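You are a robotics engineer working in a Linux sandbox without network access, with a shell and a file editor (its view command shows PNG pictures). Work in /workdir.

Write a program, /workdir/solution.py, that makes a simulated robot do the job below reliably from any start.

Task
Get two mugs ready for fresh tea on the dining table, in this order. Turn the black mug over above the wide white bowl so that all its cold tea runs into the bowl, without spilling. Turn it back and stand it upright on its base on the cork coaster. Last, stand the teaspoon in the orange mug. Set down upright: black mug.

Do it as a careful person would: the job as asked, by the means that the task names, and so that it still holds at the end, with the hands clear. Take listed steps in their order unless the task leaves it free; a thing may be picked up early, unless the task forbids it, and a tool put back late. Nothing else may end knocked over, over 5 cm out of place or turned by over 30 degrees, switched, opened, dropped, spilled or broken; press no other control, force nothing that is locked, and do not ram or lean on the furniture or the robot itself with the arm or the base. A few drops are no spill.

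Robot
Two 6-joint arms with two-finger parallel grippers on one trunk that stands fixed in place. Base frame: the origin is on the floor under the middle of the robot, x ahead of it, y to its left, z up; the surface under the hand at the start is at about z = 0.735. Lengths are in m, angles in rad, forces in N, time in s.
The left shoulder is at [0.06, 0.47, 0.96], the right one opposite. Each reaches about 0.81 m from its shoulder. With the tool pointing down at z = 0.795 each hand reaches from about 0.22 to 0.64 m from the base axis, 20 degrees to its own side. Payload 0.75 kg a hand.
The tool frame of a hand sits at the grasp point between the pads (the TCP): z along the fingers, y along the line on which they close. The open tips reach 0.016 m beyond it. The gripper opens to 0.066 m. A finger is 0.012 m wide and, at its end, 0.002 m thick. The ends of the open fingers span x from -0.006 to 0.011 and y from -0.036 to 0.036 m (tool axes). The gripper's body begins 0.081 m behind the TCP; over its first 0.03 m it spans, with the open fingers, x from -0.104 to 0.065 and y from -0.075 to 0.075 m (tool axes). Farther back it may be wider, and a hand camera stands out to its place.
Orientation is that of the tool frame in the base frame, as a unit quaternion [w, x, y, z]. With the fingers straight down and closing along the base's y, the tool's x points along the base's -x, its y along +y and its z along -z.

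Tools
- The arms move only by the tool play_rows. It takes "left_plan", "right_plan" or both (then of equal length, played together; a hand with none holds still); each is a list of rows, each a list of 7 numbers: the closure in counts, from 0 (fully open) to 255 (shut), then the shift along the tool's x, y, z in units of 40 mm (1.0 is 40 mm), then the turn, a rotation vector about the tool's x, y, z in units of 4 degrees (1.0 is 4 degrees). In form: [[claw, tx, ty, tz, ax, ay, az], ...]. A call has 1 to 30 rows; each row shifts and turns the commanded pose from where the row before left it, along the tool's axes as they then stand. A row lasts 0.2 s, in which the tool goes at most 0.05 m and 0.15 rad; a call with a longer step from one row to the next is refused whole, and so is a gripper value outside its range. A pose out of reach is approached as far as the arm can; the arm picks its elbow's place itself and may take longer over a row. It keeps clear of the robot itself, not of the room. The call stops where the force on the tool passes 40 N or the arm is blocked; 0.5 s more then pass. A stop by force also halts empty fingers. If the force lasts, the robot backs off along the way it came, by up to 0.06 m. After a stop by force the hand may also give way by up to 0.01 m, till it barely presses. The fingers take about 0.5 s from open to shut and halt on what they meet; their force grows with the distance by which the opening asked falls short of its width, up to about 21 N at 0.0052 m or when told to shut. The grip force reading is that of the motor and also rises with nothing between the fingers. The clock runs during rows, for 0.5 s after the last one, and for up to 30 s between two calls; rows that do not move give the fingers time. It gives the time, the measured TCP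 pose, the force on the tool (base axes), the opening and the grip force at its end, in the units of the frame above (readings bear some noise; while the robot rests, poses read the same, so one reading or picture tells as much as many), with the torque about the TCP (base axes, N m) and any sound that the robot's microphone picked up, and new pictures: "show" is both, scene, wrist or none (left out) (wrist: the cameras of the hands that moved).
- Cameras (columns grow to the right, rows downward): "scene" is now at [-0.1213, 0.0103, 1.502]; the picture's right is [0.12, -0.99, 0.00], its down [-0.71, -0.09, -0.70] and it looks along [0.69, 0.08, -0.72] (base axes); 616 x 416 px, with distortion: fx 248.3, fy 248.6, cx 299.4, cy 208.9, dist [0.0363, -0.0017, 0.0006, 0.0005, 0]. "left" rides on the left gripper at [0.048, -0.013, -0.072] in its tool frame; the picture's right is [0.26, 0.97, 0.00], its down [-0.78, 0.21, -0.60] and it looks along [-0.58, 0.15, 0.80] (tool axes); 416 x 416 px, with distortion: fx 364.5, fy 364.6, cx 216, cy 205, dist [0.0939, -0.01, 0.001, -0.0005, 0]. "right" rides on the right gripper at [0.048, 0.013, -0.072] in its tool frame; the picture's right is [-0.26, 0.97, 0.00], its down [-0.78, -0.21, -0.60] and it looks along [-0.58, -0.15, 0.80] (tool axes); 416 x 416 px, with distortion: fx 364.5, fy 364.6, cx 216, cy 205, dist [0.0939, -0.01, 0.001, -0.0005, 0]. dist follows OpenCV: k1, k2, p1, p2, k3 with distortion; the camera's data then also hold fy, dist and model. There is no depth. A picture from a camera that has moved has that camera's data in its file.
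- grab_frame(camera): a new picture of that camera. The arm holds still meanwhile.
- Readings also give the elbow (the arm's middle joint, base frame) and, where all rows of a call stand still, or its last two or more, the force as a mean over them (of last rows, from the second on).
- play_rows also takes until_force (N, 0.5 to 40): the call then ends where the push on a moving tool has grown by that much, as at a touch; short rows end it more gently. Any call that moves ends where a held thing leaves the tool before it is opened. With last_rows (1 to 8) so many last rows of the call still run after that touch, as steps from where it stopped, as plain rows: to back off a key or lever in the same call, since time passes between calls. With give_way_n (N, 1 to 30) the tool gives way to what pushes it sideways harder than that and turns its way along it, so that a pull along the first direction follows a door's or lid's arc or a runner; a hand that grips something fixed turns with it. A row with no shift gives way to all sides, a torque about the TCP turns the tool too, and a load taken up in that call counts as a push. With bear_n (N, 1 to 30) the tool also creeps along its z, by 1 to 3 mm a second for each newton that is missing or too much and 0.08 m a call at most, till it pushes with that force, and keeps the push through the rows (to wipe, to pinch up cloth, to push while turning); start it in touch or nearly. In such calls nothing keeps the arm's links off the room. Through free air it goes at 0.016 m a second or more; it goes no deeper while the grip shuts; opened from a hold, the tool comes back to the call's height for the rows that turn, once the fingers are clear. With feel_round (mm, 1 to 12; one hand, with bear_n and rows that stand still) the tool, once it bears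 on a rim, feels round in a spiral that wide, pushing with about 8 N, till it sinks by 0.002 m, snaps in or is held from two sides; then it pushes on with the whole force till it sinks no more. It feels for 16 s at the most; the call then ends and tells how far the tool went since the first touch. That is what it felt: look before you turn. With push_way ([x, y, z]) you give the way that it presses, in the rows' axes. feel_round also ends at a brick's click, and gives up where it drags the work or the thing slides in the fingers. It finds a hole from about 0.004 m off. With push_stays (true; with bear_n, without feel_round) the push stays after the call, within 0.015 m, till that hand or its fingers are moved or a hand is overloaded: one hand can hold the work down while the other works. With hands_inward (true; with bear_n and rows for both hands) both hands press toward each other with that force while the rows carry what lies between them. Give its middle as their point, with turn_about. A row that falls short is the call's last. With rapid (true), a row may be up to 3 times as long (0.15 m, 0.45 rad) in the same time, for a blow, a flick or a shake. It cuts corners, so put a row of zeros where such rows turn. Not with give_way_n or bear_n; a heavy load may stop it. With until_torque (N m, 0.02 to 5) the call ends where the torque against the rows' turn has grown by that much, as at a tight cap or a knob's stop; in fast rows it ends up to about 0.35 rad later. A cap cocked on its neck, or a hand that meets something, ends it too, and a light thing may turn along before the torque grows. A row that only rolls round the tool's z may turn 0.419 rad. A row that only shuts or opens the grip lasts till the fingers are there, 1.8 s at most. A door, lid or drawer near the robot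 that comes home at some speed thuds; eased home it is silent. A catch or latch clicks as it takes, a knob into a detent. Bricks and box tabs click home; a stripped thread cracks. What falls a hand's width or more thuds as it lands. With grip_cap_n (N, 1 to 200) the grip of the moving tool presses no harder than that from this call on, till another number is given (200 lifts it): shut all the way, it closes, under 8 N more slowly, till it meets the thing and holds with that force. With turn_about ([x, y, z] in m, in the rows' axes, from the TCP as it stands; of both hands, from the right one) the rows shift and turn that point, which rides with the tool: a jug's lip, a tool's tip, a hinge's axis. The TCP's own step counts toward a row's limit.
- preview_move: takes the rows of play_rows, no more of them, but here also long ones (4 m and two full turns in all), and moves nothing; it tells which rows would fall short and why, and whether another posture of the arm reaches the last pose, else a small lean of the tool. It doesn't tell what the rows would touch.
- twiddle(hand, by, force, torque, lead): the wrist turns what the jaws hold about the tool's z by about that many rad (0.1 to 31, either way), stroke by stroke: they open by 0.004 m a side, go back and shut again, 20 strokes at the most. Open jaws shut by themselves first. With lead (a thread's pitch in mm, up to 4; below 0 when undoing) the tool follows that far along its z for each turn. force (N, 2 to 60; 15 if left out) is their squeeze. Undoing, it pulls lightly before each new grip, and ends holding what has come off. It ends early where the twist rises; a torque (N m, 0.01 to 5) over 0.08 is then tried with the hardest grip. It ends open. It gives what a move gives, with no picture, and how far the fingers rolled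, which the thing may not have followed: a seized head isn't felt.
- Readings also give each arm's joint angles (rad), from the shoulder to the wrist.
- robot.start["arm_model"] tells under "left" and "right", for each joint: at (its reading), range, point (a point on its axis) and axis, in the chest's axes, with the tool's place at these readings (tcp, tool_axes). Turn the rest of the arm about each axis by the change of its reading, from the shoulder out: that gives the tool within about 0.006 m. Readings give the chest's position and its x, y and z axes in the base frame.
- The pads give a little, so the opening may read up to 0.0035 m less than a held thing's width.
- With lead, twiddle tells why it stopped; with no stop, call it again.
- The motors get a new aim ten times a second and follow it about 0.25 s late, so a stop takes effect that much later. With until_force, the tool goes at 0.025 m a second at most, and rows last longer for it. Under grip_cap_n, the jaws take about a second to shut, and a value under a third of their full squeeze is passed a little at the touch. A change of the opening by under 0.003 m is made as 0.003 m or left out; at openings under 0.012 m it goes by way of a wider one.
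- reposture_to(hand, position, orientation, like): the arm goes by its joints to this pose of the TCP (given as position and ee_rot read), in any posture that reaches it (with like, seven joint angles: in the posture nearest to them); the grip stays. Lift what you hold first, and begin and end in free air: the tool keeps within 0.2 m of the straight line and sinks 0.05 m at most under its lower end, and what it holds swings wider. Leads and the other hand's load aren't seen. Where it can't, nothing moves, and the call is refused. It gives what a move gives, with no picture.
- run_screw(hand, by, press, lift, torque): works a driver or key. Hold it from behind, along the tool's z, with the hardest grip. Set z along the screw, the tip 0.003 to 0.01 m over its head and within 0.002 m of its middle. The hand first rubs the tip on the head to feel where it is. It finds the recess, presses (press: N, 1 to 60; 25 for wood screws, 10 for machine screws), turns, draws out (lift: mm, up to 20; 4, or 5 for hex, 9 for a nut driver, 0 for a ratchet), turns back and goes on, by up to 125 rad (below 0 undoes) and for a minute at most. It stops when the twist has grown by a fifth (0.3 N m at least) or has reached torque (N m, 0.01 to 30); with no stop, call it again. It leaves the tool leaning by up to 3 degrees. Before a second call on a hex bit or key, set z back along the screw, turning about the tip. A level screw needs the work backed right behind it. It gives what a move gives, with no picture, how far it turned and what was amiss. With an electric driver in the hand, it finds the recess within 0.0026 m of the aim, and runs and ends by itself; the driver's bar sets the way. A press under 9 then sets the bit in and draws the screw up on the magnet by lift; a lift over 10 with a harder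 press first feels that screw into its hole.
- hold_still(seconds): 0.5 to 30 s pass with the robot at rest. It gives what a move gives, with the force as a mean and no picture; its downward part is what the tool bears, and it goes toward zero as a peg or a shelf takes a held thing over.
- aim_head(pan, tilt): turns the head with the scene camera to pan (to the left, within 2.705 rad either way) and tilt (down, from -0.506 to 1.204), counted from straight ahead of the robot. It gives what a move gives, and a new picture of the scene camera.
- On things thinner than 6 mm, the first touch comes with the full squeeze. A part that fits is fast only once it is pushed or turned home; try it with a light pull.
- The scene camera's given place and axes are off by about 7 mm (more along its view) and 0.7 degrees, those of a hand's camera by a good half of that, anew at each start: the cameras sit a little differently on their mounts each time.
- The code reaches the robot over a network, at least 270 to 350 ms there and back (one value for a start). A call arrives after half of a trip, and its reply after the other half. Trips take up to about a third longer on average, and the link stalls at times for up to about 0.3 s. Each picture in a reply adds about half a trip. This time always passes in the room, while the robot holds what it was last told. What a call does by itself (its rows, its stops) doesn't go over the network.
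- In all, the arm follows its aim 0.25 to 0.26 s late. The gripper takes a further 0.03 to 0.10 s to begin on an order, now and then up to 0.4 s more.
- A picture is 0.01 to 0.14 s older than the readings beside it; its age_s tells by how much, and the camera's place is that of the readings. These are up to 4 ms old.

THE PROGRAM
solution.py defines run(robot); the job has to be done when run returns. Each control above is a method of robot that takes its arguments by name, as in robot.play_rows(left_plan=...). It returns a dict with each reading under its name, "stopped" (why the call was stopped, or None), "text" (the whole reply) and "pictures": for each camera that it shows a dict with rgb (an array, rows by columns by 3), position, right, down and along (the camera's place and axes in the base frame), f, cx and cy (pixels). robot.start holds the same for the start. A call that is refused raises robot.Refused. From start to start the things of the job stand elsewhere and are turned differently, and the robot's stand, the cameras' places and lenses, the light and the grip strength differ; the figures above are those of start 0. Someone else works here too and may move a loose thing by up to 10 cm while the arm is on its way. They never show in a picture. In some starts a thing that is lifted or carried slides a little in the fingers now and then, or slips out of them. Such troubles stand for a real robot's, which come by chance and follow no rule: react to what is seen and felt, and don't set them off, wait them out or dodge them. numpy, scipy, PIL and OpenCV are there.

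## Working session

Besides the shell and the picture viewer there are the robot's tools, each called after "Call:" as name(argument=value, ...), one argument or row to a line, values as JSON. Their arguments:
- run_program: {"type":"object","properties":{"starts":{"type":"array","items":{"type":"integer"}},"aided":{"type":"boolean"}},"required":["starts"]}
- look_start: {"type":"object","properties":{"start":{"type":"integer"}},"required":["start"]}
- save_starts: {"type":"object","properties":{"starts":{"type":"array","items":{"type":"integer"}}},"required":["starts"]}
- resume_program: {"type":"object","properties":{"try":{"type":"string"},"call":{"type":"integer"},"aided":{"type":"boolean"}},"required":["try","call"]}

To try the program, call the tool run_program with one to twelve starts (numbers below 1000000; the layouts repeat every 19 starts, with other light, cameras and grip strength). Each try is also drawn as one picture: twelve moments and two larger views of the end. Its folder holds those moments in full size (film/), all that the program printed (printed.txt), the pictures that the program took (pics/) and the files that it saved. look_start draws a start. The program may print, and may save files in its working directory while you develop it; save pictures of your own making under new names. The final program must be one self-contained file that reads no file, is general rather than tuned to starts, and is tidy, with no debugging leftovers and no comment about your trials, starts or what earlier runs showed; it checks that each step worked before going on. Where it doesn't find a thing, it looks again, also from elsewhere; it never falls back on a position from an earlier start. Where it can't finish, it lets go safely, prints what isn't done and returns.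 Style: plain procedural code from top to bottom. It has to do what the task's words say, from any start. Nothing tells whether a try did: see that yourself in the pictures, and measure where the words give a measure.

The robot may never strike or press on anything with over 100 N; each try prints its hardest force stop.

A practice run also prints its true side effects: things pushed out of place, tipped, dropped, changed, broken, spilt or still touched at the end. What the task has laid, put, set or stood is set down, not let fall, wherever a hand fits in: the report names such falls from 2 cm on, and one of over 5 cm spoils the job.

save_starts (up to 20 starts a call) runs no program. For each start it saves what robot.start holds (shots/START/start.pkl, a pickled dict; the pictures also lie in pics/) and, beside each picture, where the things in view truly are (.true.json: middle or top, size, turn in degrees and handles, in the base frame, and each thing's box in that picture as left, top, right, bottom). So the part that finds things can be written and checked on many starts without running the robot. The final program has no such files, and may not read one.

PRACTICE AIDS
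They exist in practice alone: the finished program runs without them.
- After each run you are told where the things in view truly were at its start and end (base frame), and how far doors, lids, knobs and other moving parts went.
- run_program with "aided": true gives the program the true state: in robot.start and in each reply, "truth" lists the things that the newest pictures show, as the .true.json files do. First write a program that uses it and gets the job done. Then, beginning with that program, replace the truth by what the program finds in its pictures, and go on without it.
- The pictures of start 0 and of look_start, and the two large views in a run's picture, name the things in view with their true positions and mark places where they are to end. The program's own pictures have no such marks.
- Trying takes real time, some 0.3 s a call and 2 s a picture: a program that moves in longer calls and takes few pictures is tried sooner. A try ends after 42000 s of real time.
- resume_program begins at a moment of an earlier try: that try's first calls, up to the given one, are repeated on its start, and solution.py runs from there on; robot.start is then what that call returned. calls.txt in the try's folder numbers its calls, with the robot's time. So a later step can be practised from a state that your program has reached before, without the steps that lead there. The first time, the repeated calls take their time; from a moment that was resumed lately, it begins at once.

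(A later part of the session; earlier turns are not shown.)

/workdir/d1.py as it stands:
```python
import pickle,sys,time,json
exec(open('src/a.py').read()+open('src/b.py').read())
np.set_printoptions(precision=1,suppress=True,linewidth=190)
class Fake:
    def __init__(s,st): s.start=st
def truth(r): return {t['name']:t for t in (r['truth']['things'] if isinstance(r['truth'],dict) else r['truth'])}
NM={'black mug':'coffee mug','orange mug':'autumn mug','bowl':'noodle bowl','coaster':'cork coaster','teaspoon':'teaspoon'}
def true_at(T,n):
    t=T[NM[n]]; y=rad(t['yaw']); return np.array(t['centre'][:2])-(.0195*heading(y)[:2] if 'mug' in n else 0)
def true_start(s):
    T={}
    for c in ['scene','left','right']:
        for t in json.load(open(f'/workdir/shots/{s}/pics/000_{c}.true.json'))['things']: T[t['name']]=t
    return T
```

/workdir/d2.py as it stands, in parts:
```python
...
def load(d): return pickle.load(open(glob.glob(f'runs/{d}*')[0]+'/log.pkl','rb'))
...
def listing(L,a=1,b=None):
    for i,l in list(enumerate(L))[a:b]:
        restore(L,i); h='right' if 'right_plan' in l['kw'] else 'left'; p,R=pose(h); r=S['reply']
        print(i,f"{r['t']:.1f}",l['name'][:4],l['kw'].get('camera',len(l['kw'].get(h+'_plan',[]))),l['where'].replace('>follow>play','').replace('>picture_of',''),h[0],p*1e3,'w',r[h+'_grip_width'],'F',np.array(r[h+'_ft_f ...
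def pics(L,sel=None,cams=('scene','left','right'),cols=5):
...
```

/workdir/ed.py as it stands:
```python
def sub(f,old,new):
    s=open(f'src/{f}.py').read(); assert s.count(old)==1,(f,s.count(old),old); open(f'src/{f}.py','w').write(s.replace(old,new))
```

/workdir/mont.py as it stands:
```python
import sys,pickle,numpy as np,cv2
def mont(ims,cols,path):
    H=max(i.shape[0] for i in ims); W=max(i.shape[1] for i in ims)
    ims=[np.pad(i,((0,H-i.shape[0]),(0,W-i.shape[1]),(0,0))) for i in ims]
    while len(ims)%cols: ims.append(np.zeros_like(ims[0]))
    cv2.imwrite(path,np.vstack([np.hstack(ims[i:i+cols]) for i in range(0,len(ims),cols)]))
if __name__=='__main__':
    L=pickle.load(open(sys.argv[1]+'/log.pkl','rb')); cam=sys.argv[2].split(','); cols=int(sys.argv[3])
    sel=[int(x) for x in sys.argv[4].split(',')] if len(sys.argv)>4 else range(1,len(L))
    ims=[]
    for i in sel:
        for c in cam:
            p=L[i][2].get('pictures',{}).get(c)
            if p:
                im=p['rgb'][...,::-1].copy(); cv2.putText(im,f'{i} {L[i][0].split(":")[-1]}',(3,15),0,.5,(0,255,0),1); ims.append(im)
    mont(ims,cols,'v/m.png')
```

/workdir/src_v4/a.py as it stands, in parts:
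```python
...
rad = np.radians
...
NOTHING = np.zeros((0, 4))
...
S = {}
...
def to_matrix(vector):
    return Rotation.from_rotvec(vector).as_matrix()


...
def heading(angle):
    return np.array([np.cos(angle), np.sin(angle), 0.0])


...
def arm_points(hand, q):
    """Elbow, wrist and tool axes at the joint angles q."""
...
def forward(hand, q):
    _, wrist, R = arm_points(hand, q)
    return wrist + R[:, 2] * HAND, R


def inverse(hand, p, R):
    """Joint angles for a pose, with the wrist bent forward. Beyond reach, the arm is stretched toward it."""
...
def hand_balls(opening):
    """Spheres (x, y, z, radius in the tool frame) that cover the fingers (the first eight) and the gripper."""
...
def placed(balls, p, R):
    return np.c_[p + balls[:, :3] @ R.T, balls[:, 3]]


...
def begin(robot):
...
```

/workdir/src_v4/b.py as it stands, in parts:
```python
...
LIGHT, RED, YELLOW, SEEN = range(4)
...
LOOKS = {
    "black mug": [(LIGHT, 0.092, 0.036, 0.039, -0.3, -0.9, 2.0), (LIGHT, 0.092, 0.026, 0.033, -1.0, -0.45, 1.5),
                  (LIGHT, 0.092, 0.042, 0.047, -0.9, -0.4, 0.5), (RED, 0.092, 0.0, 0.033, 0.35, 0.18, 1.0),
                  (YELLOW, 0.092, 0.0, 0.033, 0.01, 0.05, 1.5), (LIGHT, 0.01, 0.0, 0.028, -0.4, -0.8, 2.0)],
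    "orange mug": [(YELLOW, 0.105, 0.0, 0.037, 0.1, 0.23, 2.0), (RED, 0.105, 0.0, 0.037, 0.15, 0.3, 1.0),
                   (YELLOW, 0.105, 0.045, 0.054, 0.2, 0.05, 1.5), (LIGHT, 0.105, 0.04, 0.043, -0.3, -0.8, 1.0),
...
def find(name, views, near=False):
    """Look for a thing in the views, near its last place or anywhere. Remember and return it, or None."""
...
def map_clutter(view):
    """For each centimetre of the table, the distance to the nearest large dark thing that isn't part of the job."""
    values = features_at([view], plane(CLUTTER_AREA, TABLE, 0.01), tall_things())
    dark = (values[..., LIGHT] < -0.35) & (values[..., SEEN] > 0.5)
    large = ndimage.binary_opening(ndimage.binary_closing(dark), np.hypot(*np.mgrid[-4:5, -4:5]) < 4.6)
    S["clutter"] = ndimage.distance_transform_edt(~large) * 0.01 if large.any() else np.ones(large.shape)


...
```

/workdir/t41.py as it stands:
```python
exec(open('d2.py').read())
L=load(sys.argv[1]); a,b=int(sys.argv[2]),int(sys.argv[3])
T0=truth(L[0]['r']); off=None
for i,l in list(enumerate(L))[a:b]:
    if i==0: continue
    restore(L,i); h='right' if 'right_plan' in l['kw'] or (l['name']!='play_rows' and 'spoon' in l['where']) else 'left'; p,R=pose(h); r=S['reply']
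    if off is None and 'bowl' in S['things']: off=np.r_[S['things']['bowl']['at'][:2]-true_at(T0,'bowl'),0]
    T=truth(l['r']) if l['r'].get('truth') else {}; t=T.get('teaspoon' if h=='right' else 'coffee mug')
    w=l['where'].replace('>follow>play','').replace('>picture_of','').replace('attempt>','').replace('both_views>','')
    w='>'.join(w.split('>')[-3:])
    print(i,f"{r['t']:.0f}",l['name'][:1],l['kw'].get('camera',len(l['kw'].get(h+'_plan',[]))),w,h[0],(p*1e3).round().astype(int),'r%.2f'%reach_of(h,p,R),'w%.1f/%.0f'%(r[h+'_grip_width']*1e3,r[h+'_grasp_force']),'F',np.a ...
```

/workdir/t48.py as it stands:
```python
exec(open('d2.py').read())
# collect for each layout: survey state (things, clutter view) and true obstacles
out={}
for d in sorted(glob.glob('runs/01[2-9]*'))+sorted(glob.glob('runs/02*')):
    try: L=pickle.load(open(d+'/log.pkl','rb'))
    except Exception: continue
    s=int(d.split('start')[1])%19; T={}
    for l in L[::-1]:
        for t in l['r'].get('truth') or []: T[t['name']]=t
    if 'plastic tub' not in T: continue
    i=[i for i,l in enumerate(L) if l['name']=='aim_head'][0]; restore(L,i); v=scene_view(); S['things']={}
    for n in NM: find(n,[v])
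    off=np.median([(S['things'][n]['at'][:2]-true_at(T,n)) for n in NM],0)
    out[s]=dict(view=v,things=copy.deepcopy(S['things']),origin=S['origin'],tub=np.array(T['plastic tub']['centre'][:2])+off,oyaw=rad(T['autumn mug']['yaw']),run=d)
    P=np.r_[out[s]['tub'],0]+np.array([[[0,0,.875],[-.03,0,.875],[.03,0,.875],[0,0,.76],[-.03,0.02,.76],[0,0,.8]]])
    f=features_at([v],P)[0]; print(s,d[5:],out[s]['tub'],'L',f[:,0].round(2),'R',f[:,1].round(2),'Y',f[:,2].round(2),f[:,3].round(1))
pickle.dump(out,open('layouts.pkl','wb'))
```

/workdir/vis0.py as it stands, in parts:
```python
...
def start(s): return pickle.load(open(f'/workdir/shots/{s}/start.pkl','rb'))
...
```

View /workdir/runs/017_start2/film.png

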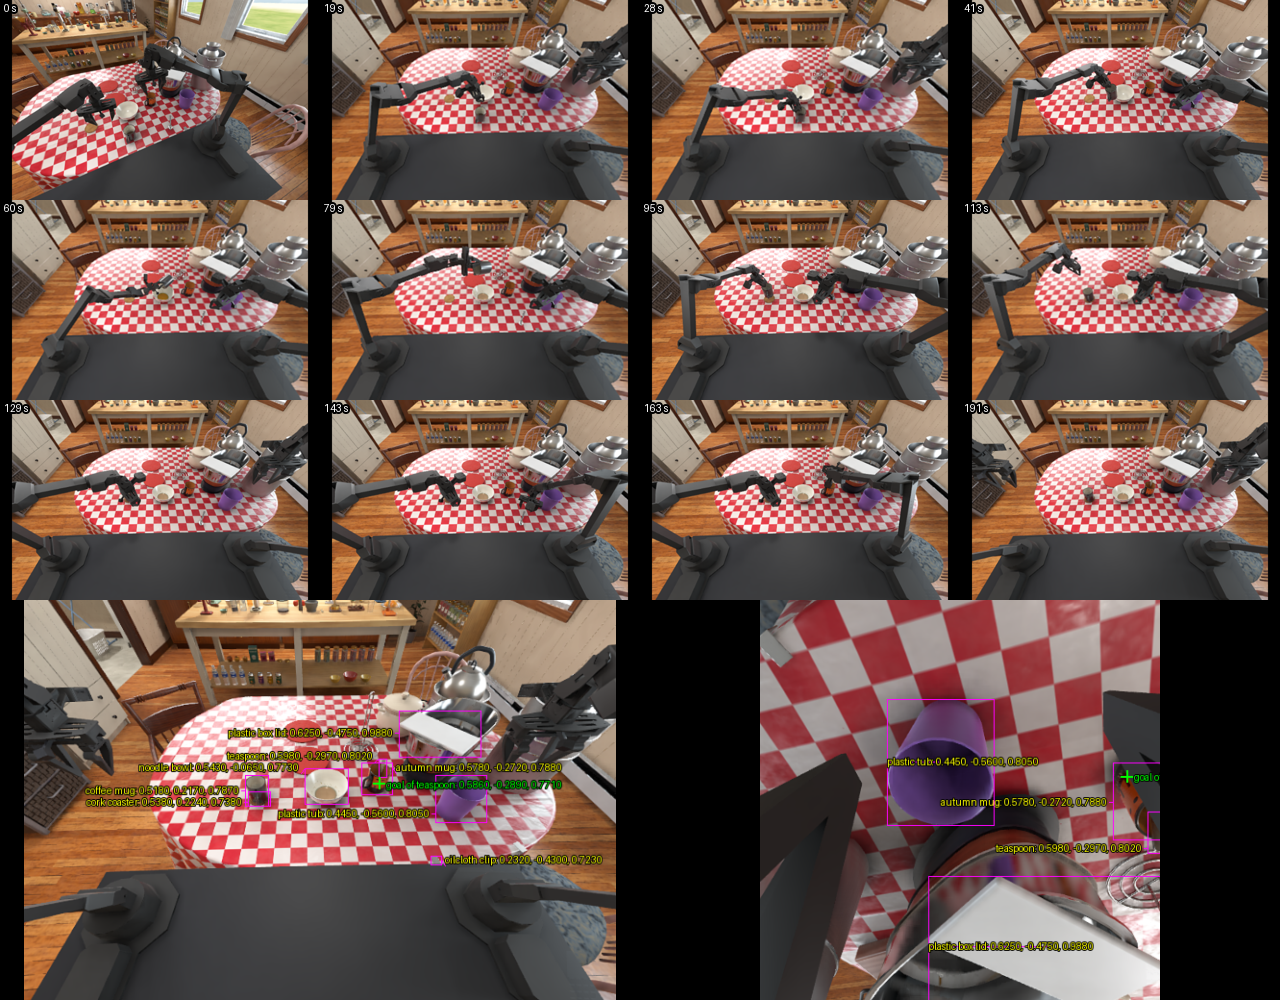

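```bash
cd /workdir; cat > t57.py <<'EOF'
exec(open('d2.py').read())
np.set_printoptions(precision=0,suppress=True,linewidth=220)
LY=pickle.load(open('layouts.pkl','rb')); print(sorted(LY))
for d in sorted(glob.glob('runs/01[2-9]*')):
    L=pickle.load(open(d+'/log.pkl','rb')); s=int(d.split('start')[1])%19; first=None; last=None; T={}
    for l in L:
        for t in l['r'].get('truth') or []: T.setdefault(t['name'],t)
    for l in L:
        if len(l.get('S',{}).get('right',{}).get('load',[])): break
        for t in l['r'].get('truth') or []:
            if t['name']=='teaspoon': first=first or t; last=t
    if first and np.linalg.norm(np.array(first['centre'])-last['centre'])>.01:
        c=np.array(last['centre'][:2]); w=heading(rad(last['yaw']+90))[:2]; seg=c+np.linspace(-.069,.069,30)[:,None]*w
        g=lambda at,r:(np.linalg.norm(seg-at,axis=1).min()-r)*1e3
        print(d[5:],np.array(first['centre'][:2])*1e3,'->',c*1e3,'d %.0f'%(1e3*np.linalg.norm(c-first['centre'][:2])),'yaw',first['yaw'],last['yaw'],'gap tub %.0f mug %.0f bowl %.0f'%(g(np.array(T['plastic tub']['centre'][:2]),.062) if 'plastic tub' in T else -1,g(true_at(T,'orange mug'),.043),g(true_at(T,'bowl'),.088)),'xmin %.0f'%(seg[:,0].min()*1e3))
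EOF
python t57.py; python t41.py 015_start6 66 130 | cut -c1-170 | grep -v " g "
```

```text
[0, 1, 2, 3, 4, 5, 6, 7, 8, 9, 10, 11, 12, 13]
014_start5 [ 444. -297.] -> [ 509. -306.] d 66 yaw 163.0 166.0 gap tub 75 mug 76 bowl 215 xmin 492
015_start3 [ 359. -289.] -> [ 305. -217.] d 90 yaw -51.0 -50.0 gap tub 253 mug 132 bowl 105 xmin 252
015_start6 [ 414. -410.] -> [ 478. -430.] d 67 yaw -40.0 -34.0 gap tub 30 mug 73 bowl 221 xmin 439
016_start10 [ 298. -297.] -> [ 300. -391.] d 94 yaw -167.0 -167.0 gap tub 77 mug 247 bowl 307 xmin 284
016_start13 [ 338. -287.] -> [ 357. -377.] d 92 yaw 67.0 67.0 gap tub 47 mug 177 bowl 284 xmin 293
016_start15 [ 428. -268.] -> [ 484. -256.] d 57 yaw -95.0 -95.0 gap tub 194 mug 28 bowl 215 xmin 415
67 129 p 23 stand_spoon>pick_up_spoon>swing r [ 364 -458 1021] r0.36 w66.0/0 F [0 0 6] T [ 406 -420  740] y-40 t 0 
69 132 p 6 stand_spoon>pick_up_spoon>go_straight r [ 368 -459  894] r0.28 w66.0/0 F [2 0 6] T [ 406 -420  740] y-40 t 0 
72 135 p 5 stand_spoon>pick_up_spoon>go_straight r [ 367 -463  789] r0.26 w66.0/0 F [3 0 5] T [ 463 -438  741] y-34 t 0 
73 136 p 1 stand_spoon>pick_up_spoon>go_straight r [ 370 -466  790] r0.26 w66.0/0 F [-7  4  1] T [ 469 -441  740] y-34 t 0 
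76 141 p 11 pick_up_spoon>rise>go_straight r [ 368 -473 1005] r0.34 w66.0/0 F [ 2  0 -9] T [ 469 -441  740] y-34 t 0 
77 147 p 27 stand_spoon>pick_up_spoon>swing r [ 442 -474 1028] r0.42 w66.0/0 F [-12   2  -5] T [ 469 -441  740] y-34 t 0 
79 150 p 6 stand_spoon>pick_up_spoon>go_straight r [ 441 -473  894] r0.36 w66.0/0 F [ 2 -2  6] T [ 469 -441  740] y-34 t 0 
82 154 p 5 stand_spoon>pick_up_spoon>go_straight r [ 454 -483  842] r0.34 w65.8/0 F [-2  2  2] T [ 469 -441  740] y-34 t 0 in row 5 (right hand): the force on the tool pa
83 156 h 0 recover l [ 275  107 1008] r0.43 w66.0/0 F [-2  2 -2] T [546 313 787] y121 t 0 
84 157 p 1 recover>relax l [ 276  108 1008] r0.43 w66.0/0 F [ 4 -6 -2] T [546 313 787] y121 t 0 
85 159 p 3 recover>set_claw>play l [ 277  108 1008] r0.43 w66.0/0 F [ 4 -6 -2] T [546 313 787] y121 t 0 
86 160 p 1 recover>relax r [ 454 -482  843] r0.34 w66.0/0 F [-6  2  1] T [ 469 -441  740] y-34 t 0 
87 161 p 3 recover>set_claw>play r [ 455 -482  844] r0.34 w66.0/0 F [-5  2  1] T [ 469 -441  740] y-34 t 0 
88 165 p 14 recover>park>swing l [ 265  473 1151] r0.45 w66.0/0 F [ 2  0 -7] T [546 313 787] y121 t 0 
89 168 p 8 park>rise>go_straight r [ 454 -486  998] r0.40 w66.0/0 F [ 2  0 -9] T [ 469 -441  740] y-34 t 0 
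90 171 p 12 recover>park>swing r [ 271 -469 1153] r0.45 w66.0/0 F [ 1  0 -8] T [ 469 -441  740] y-34 t 0 
91 172 p 1 stand_spoon>park>swing r [ 269 -468 1153] r0.45 w66.0/0 F [-1  0  3] T [ 469 -441  740] y-34 t 0 
93 177 p 15 stand_spoon>watch>swing l [ 280  108 1011] r0.43 w66.0/0 F [-4  6  0] T [546 313 787] y121 t 0 
96 186 p 27 stand_spoon>pick_up_spoon>swing r [ 432 -489 1021] r0.41 w66.0/0 F [1 0 7] T [ 469 -441  740] y-34 t 0 
98 189 p 6 stand_spoon>pick_up_spoon>go_straight r [ 431 -486  892] r0.35 w66.0/0 F [ 2 -1  6] T [ 469 -441  740] y-34 t 0 
101 192 p 5 stand_spoon>pick_up_spoon>go_straight r [ 435 -492  815] r0.34 w66.0/0 F [ 3 -1 -2] T [ 469 -441  740] y-34 t 0 in row 5 (right hand): the force on the tool p
102 195 h 0 recover l [ 280  106 1009] r0.43 w66.0/0 F [-2  1 -2] T [546 313 787] y121 t 0 
103 196 p 1 recover>relax l [ 281  107 1009] r0.43 w66.0/0 F [ 3 -2 -4] T [546 313 787] y121 t 0 
104 197 p 3 recover>set_claw>play l [ 281  106 1010] r0.43 w66.0/0 F [ 3 -2 -3] T [546 313 787] y121 t 0 
105 198 p 1 recover>relax r [ 435 -492  816] r0.34 w66.0/0 F [-5  1 -2] T [ 469 -441  740] y-34 t 0 
106 200 p 3 recover>set_claw>play r [ 436 -493  817] r0.34 w66.0/0 F [-5  1 -1] T [ 469 -441  740] y-34 t 0 
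107 204 p 14 recover>park>swing l [ 266  474 1154] r0.45 w66.0/0 F [ 1  0 -8] T [546 313 787] y121 t 0 
108 206 p 10 park>rise>go_straight r [ 435 -494 1002] r0.41 w66.0/0 F [ 1  0 -7] T [ 469 -441  740] y-34 t 0 
109 213 p 27 recover>park>swing r [ 270 -468 1154] r0.45 w66.0/0 F [ 2 -1 -8] T [ 469 -441  740] y-34 t 0 
110 214 p 1 stand_spoon>park>swing r [ 269 -471 1149] r0.44 w66.0/0 F [7 2 9] T [ 469 -441  740] y-34 t 0 
112 219 p 15 stand_spoon>watch>swing l [ 278  108 1013] r0.43 w66.0/0 F [ 2 -1  6] T [546 313 787] y121 t 0 
115 228 p 27 stand_spoon>pick_up_spoon>swing r [ 435 -490 1023] r0.42 w66.0/0 F [1 1 6] T [ 469 -441  740] y-34 t 0 
117 230 p 6 stand_spoon>pick_up_spoon>go_straight r [ 432 -488  893] r0.35 w66.0/0 F [ 2 -1  6] T [ 469 -441  740] y-34 t 0 
120 234 p 5 stand_spoon>pick_up_spoon>go_straight r [ 444 -494  808] r0.34 w66.0/0 F [-14   4  27] T [ 469 -441  740] y-34 t 0 
121 236 p 1 stand_spoon>pick_up_spoon>go_straight r [ 449 -495  811] r0.35 w66.0/0 F [-3  0  5] T [ 469 -441  740] y-34 t 0 in row 1 (right hand): the force on the tool p
122 238 h 0 recover l [ 277  107 1009] r0.43 w66.0/0 F [-2  2 -1] T [546 313 787] y121 t 0 
123 239 p 1 recover>relax l [ 276  108 1009] r0.43 w66.0/0 F [-2  4 -7] T [546 313 787] y121 t 0 
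124 241 p 3 recover>set_claw>play l [ 275  107 1009] r0.43 w66.0/0 F [ 0  2 -6] T [546 313 787] y121 t 0 
125 242 p 1 recover>relax r [ 450 -495  812] r0.35 w66.0/0 F [ 2 -1  5] T [ 469 -441  740] y-34 t 0 
126 243 p 3 recover>set_claw>play r [ 450 -495  812] r0.35 w66.0/0 F [ 1 -1  5] T [ 469 -441  740] y-34 t 0 
127 247 p 14 recover>park>swing l [ 264  472 1150] r0.45 w66.0/0 F [ 2  0 -7] T [546 313 787] y121 t 0 
128 250 p 10 park>rise>go_straight r [ 448 -495  996] r0.41 w66.0/0 F [ 1  0 -8] T [ 469 -441  740] y-34 t 0 
129 255 p 25 recover>park>swing r [ 268 -470 1155] r0.45 w66.0/0 F [ 1  0 -8] T [ 469 -441  740] y-34 t 0 
```

```bash
cd /workdir; python t48.py | tail -8 | cut -c1-150; cat > t58.py <<'EOF'
exec(open('d2.py').read())
np.set_printoptions(precision=3,suppress=True,linewidth=220)
L=load('017_start2'); T={}
for l in L:
    for t in l['r'].get('truth') or []: T.setdefault((t['name'],tuple(np.round(t['centre'][:2],1))),t)
tub=[t for k,t in T.items() if k[0]=='plastic tub'][0]['centre']
for k,t in T.items():
    d=np.array(t['centre'])-[tub[0],tub[1],0]
    if np.hypot(d[0],d[1])<.55 and 'mug' not in k[0] and 'spoon' not in k[0]: print(k[0],d,np.array(t['size']),t['yaw'],t.get('foot_top_z'),[np.array(h)-[tub[0],tub[1],0] for h in t.get('handles',[])])
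ims=[]
for r,sel in (('017_start2',None),('015_start6',None)):
    L=load(r)
    for i,l in enumerate(L):
        p=l['r'].get('pictures',{}).get('right')
        if p and (i==0 or 'pick_up_spoon' in l['where']) and len(ims)<8: ims.append(p['rgb'][...,::-1].copy())
mont(ims,4,'v/m.png')
EOF
python t58.py
```

```text
15 016_start15 [ 0.4 -0.5] L [-1.  -1.  -1.1 -0.8 -0.8 -0.8] R [0.2 0.2 0.2 0.3 0.3 0.3] Y [-0.6 -0.7 -0.6 -0.5 -0.5 -0.5] [1. 1. 1. 1. 1. 1.]
16 016_start16 [ 0.4 -0.5] L [-1.  -0.9 -1.1 -0.8 -0.8 -0.8] R [0.2 0.2 0.2 0.3 0.2 0.3] Y [-0.6 -0.6 -0.6 -0.5 -0.5 -0.5] [1. 1. 1. 1. 1. 1.]
17 016_start17 [ 0.4 -0.5] L [-1.1 -1.  -1.1 -0.8 -0.8 -0.8] R [0.2 0.2 0.2 0.2 0.3 0.3] Y [-0.6 -0.6 -0.6 -0.5 -0.5 -0.5] [1. 1. 1. 1. 1. 1.]
18 016_start18 [ 0.4 -0.5] L [-1.1 -1.  -1.1 -0.8 -0.8 -0.8] R [0.2 0.2 0.2 0.3 0.3 0.2] Y [-0.6 -0.6 -0.6 -0.5 -0.5 -0.5] [1. 1. 1. 1. 1. 1.]
0 017_start0 [ 0.4 -0.5] L [-1.  -0.9 -1.1 -0.7 -0.8 -0.8] R [0.2 0.2 0.2 0.2 0.2 0.2] Y [-0.6 -0.6 -0.6 -0.5 -0.5 -0.5] [1. 1. 1. 1. 1. 1.]
12 017_start12 [ 0.5 -0.5] L [-1.  -0.9 -1.1 -0.8 -0.8 -0.8] R [0.2 0.2 0.2 0.3 0.3 0.3] Y [-0.6 -0.6 -0.6 -0.5 -0.5 -0.5] [1. 1. 1. 1. 1. 1.]
16 017_start16 [ 0.4 -0.5] L [-1.  -0.9 -1.1 -0.8 -0.8 -0.8] R [0.2 0.2 0.2 0.3 0.2 0.3] Y [-0.7 -0.6 -0.6 -0.5 -0.5 -0.5] [1. 1. 1. 1. 1. 1.]
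2 017_start2 [ 0.4 -0.6] L [-1.  -0.9 -1.1 -0.8 -0.8 -0.8] R [0.2 0.2 0.2 0.3 0.3 0.3] Y [-0.6 -0.7 -0.6 -0.5 -0.5 -0.5] [1. 1. 1. 1. 1. 1.]
noodle bowl [0.098 0.495 0.773] [0.18  0.171 0.076] -109.0 [0.735, 0.811] []
plastic box lid [0.18  0.085 0.988] [0.13  0.25  0.012] 130.0 [0.982, 0.994] []
plastic tub [0.    0.    0.805] [0.124 0.118 0.14 ] 90.0 [0.735, 0.875] []
oilcloth clip [-0.213  0.13   0.723] [0.026 0.039 0.028] 90.0 [0.709, 0.737] []
paper towel stand [0.403 0.295 0.887] [0.174 0.17  0.304] 130.0 [0.735, 1.039] []
steel roasting pan [ 0.265 -0.015  0.937] [0.406 0.237 0.09 ] 130.0 [0.892, 0.982] []
copper roasting pan [ 0.265 -0.015  0.859] [0.365 0.213 0.067] 130.0 [0.825, 0.892] []
black roasting pan [ 0.265 -0.015  0.786] [0.307 0.179 0.078] 130.0 [0.747, 0.825] []
oval platter [ 0.265 -0.015  0.741] [0.351 0.221 0.012] 130.0 [0.735, 0.747] []
oilcloth clip [-0.162 -0.183  0.723] [0.035 0.043 0.028] 90.0 [0.709, 0.737] []
```

View /workdir/v/m.png

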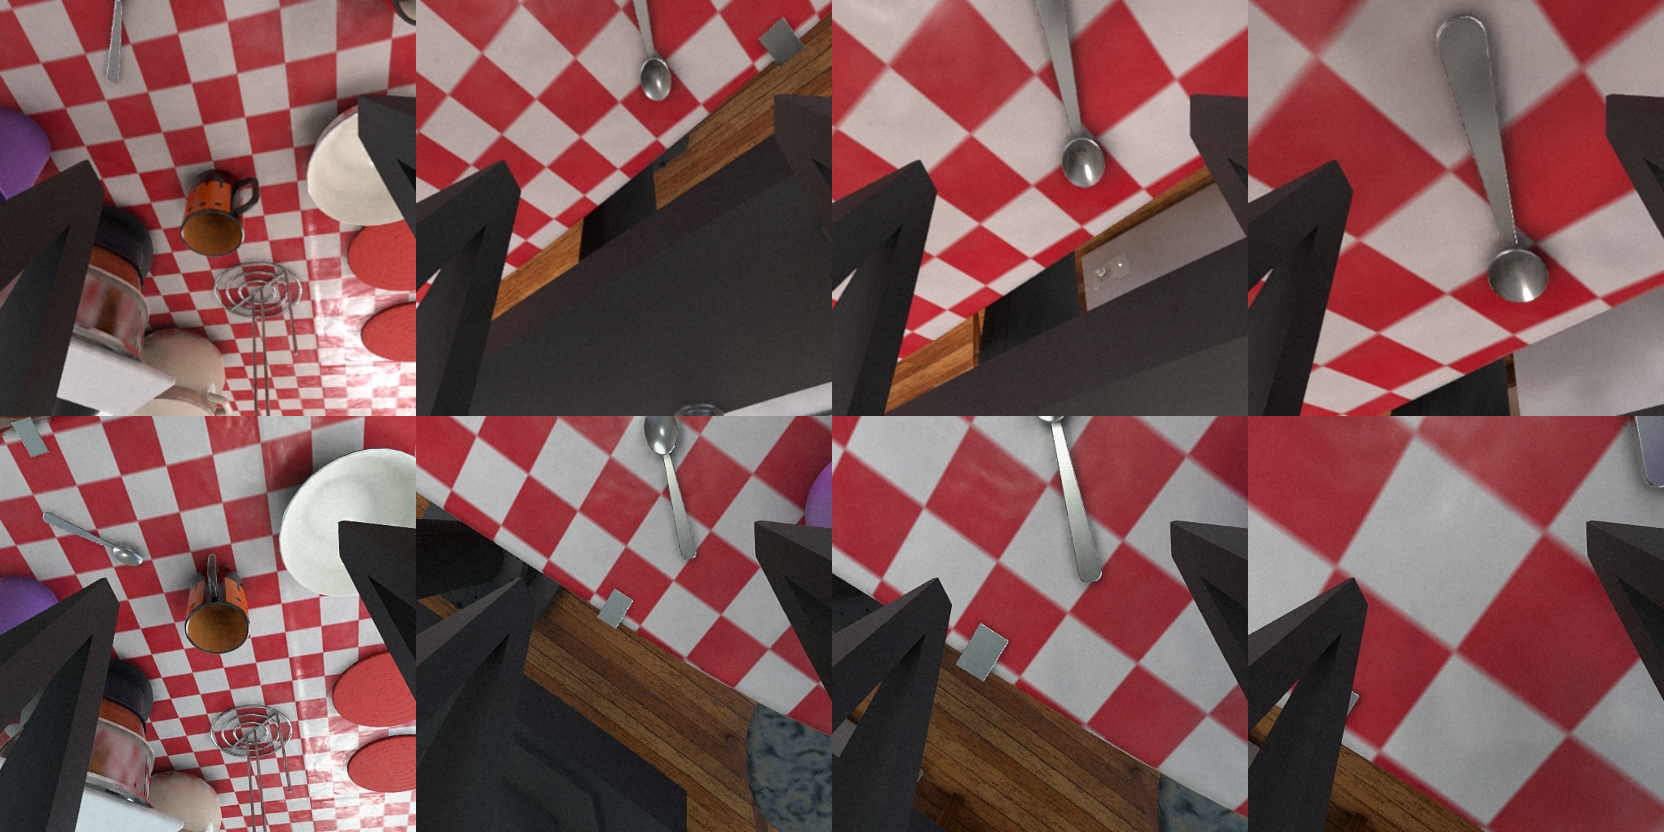

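```bash
cd /workdir; cat > tru.py <<'EOF'
exec(open('d2.py').read())
np.set_printoptions(precision=0,suppress=True,linewidth=220)
LY=pickle.load(open('layouts.pkl','rb'))
def comb(a,b): return np.where((a>0)&(b>0),np.hypot(a,b),np.maximum(a,b))
def true_gaps(B,ly,mug=True):
    x,y,z,r=B.reshape(-1,4).T; tx,ty=ly['tub']; G={}
    G['tub']=comb(np.hypot(x-tx,y-ty)-np.interp(z,[.735,.875],[.043,.062]),z-.875)
    c,s=np.cos(rad(130)),np.sin(rad(130)); loc=lambda cx,cy:((x-cx)*c+(y-cy)*s,-(x-cx)*s+(y-cy)*c)
    u,v=loc(tx+.18,ty+.085); G['lid']=comb(comb(abs(u)-.065,abs(v)-.125),abs(z-.988)-.006)
    u,v=loc(tx+.265,ty-.015); g=[]
    for a,b,lo,hi in((.203,.1185,.892,.982),(.183,.107,.825,.892),(.154,.09,.747,.825),(.175,.11,.735,.747)):
        g.append(comb(np.hypot(np.maximum(abs(u)-(a-b),0),v)-b,np.maximum(lo-z,z-hi)))
    G['pans']=np.min(g,0)
    o=ly['things']['orange mug']['at']; h=o+.055*heading(ly['oyaw'])
    if mug: G['mug']=np.minimum(comb(np.hypot(x-o[0],y-o[1])-.043,z-.84),comb(np.hypot(x-h[0],y-h[1])-.022,z-.825))
    b=ly['things']['bowl']['at']; G['bowl']=comb(np.hypot(x-b[0],y-b[1])-np.interp(z,[.735,.811],[.05,.088]),z-.811)
    G['plat']=comb(x-.18,z-.84)
    return {k:(v-r).min() for k,v in G.items()}
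def body(q,w,h='right',load=NOTHING):
    e,wr,_=arm_points(h,q); p,R=forward(h,q)
    return np.r_[placed(np.r_[hand_balls(w),load],p,R),[np.r_[wr+t*(e-wr),.03] for t in np.linspace(0,1,8)]]
def use(s):
    ly=LY[s]; begin(Fake(pickle.load(open(f'shots/{s}/start.pkl','rb')))); S['origin']=ly['origin']; S['things']=copy.deepcopy(ly['things'])
    if 'tub' in LOOKS: find('tub',[ly['view']])
    map_clutter(ly['view']); S['things']['black mug']['at']=S['things']['coaster']['at']; return ly
def moved(ly,rng):
    while 1:
        sp=dict(ly['things']['teaspoon']); sp['at']=sp['at']+rng.uniform(.055,.1)*heading(rng.uniform(0,7)); sp['angle']+=rad(rng.uniform(-6,6))
        B=np.array([np.r_[sp['at']+t*heading(sp['angle']),.01] for t in np.linspace(-.065,.06,12)]); B[:,2]=.74
        Bt=B.copy(); Bt[:,2]=.81
        if min(true_gaps(B,ly).values())>.008 and min(v for k,v in true_gaps(Bt,ly).items() if k!='plat')>.005 and B[:,0].min()>.24: return sp
EOF
cat > t59.py <<'EOF'
exec(open('tru.py').read())
# true gaps along the commanded paths of the right arm in logged runs
for d in sorted(glob.glob('runs/01[4-9]*')):
    L=pickle.load(open(d+'/log.pkl','rb')); s=int(d.split('start')[1])%19; ly=LY[s]; W={}
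    for i,l in enumerate(L):
        if 'right_plan' not in l['kw']: continue
        st=l['S']['right']; p,R=st['aim']; Q=[]
        for row in l['kw']['right_plan']:
            p=p+R@np.array(row[1:4])*.04; R=R@to_matrix(np.array(row[4:])*rad(4)); Q.append(inverse('right',p,R)+st['offset']-st['sag'])
        B=np.array([body(q,.066*(1-row[0]/255),load=st['load']) for q in Q]); B[...,:3]+=st['shift']
        for k,g in true_gaps(B,ly,False).items():
            if k in('tub','lid','pans') and g<W.get(k,(1,))[0]: W[k]=(g,i,'>'.join(l['where'].replace('>follow>play','').split('>')[-2:]))
    print(d[5:],*['%s %.0f %d %s |'%(k,v[0]*1e3,v[1],v[2]) for k,v in W.items() if v[0]<.045])
EOF
python t59.py
```

```text
014_start11 tub 43 87 pick_up_spoon>go_straight |
014_start2
014_start5 lid -34 223 pick_up_spoon>go_straight | pans -57 223 pick_up_spoon>go_straight |
014_start7
015_start0 tub 38 71 pick_up_spoon>go_straight |
015_start1
015_start3
015_start4
015_start5
015_start6 tub -51 143 pick_up_spoon>go_straight | lid 33 89 rise>go_straight |
015_start8
015_start9 tub 39 85 pick_up_spoon>go_straight |
016_start10
016_start12
016_start13 tub -10 100 pick_up_spoon>go_straight | lid 19 101 rise>go_straight |
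016_start14
016_start15
016_start16
016_start17 lid 26 91 stand_spoon>go_straight |
016_start18
017_start0 tub 39 74 pick_up_spoon>go_straight |
017_start12 lid 36 89 stand_spoon>go_straight |
017_start16
017_start2
```

```bash
cd /workdir; cat > p3.py <<'EOF'
from ed import sub
sub('a','''SIZE = {"black mug": (0.039, 0.092), "orange mug": (0.043, 0.105), "bowl": (0.088, 0.076), "coaster": (0.047, 0.006)}
''','''SIZE = {"black mug": (0.039, 0.092), "orange mug": (0.043, 0.105), "bowl": (0.088, 0.076), "coaster": (0.047, 0.006),
        "tub": (0.062, 0.14)}
''')
sub('a','''# The things of the job (m): radius and height of the round ones, and the outline of the teaspoon.''','''# The things on the table (m): radius and height of the round ones, and half the length of the teaspoon.''')
sub('a','WORK_AREA = (0.22, 0.78, -0.54, 0.54)','WORK_AREA = (0.22, 0.78, -0.6, 0.54)')
sub('b','''(YELLOW, 0.006, 0.049, 0.06, 0.17, 0.05, 1.5)],
''','''(YELLOW, 0.006, 0.049, 0.06, 0.17, 0.05, 1.5)],
    "tub": [(YELLOW, 0.14, 0.0, 0.06, -0.1, -0.35, 2.0), (YELLOW, 0.14, 0.064, 0.074, -0.35, -0.1, 1.0),
            (YELLOW, 0.0, 0.0, 0.04, -0.1, -0.35, 1.0)],
''')
sub('b','''"teaspoon": (0.34, "right", 0.65)}''','''"teaspoon": (0.34, "right", 0.65), "tub": (0.6, "right", 0.8)}''')
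sub('b','''for name in ("black mug", "orange mug", "bowl") if name''','''for name in ("black mug", "orange mug", "bowl", "tub") if name''')
EOF
python p3.py; cat > t60.py <<'EOF'
exec(open('tru.py').read())
for s in range(19):
    ly=use(s); t=S['things'].get('tub'); print(s,t and ((t['at'][:2]-ly['tub'])*1e3,round(float(t['score']),2)),end='; ')
ims=[]
for s in (2,6,12,13):
    ly=use(s); im=cv2.applyColorMap(np.clip(S['clutter']*800,0,255).astype(np.uint8),cv2.COLORMAP_JET); im=cv2.resize(im,None,fx=5,fy=5,interpolation=0)
    px=lambda x,y:(int((y+.75)*500),int((x-.25)*500)); tx,ty=ly['tub']; cv2.circle(im,px(tx,ty),31,(255,255,255),1)
    cv2.polylines(im,[np.array([px(tx+a,ty+b) for a,b in((.042,.055),(.126,-.045),(.318,.115),(.234,.215))])],1,(255,255,255))
    cv2.ellipse(im,px(tx+.265,ty-.015),(101,59),-40,0,360,(0,0,0),1); cv2.ellipse(im,px(tx+.265,ty-.015),(77,45),-40,0,360,(128,128,128),1)
    cv2.circle(im,px(*ly['things']['orange mug']['at'][:2]),21,(0,0,0),2); cv2.circle(im,px(*ly['things']['teaspoon']['at'][:2]),50,(0,0,0),1)
    ims.append(im[::-1,::-1])
cv2.imwrite('v/m.png',np.vstack([np.hstack(ims[:2]),np.hstack(ims[2:])]))
EOF
python t60.py
```

```text
0 (array([ 5., -0.]), 0.89); 1 (array([ 4., -0.]), 0.89); 2 (array([ 5., -1.]), 0.89); 3 (array([ 5., -0.]), 0.89); 4 (array([6., 1.]), 0.87); 5 (array([ 7., -2.]), 0.87); 6 (array([ 4., -1.]), 0.89); 7 (array([ 5., -0.]), 0.89); 8 (array([ 5., -1.]), 0.89); 9 (array([ 6., -1.]), 0.89); 10 (array([5., 1.]), 0.89); 11 (array([ 4., -0.]), 0.89); 12 (array([6., 1.]), 0.9); 13 (array([ 4., -0.]), 0.89); 14 (array([5., 1.]), 0.9); 15 (array([ 5., -1.]), 0.89); 16 (array([ 5., -0.]), 0.89); 17 (array([3., 0.]), 0.9); 18 (array([2., 1.]), 0.89); 
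```

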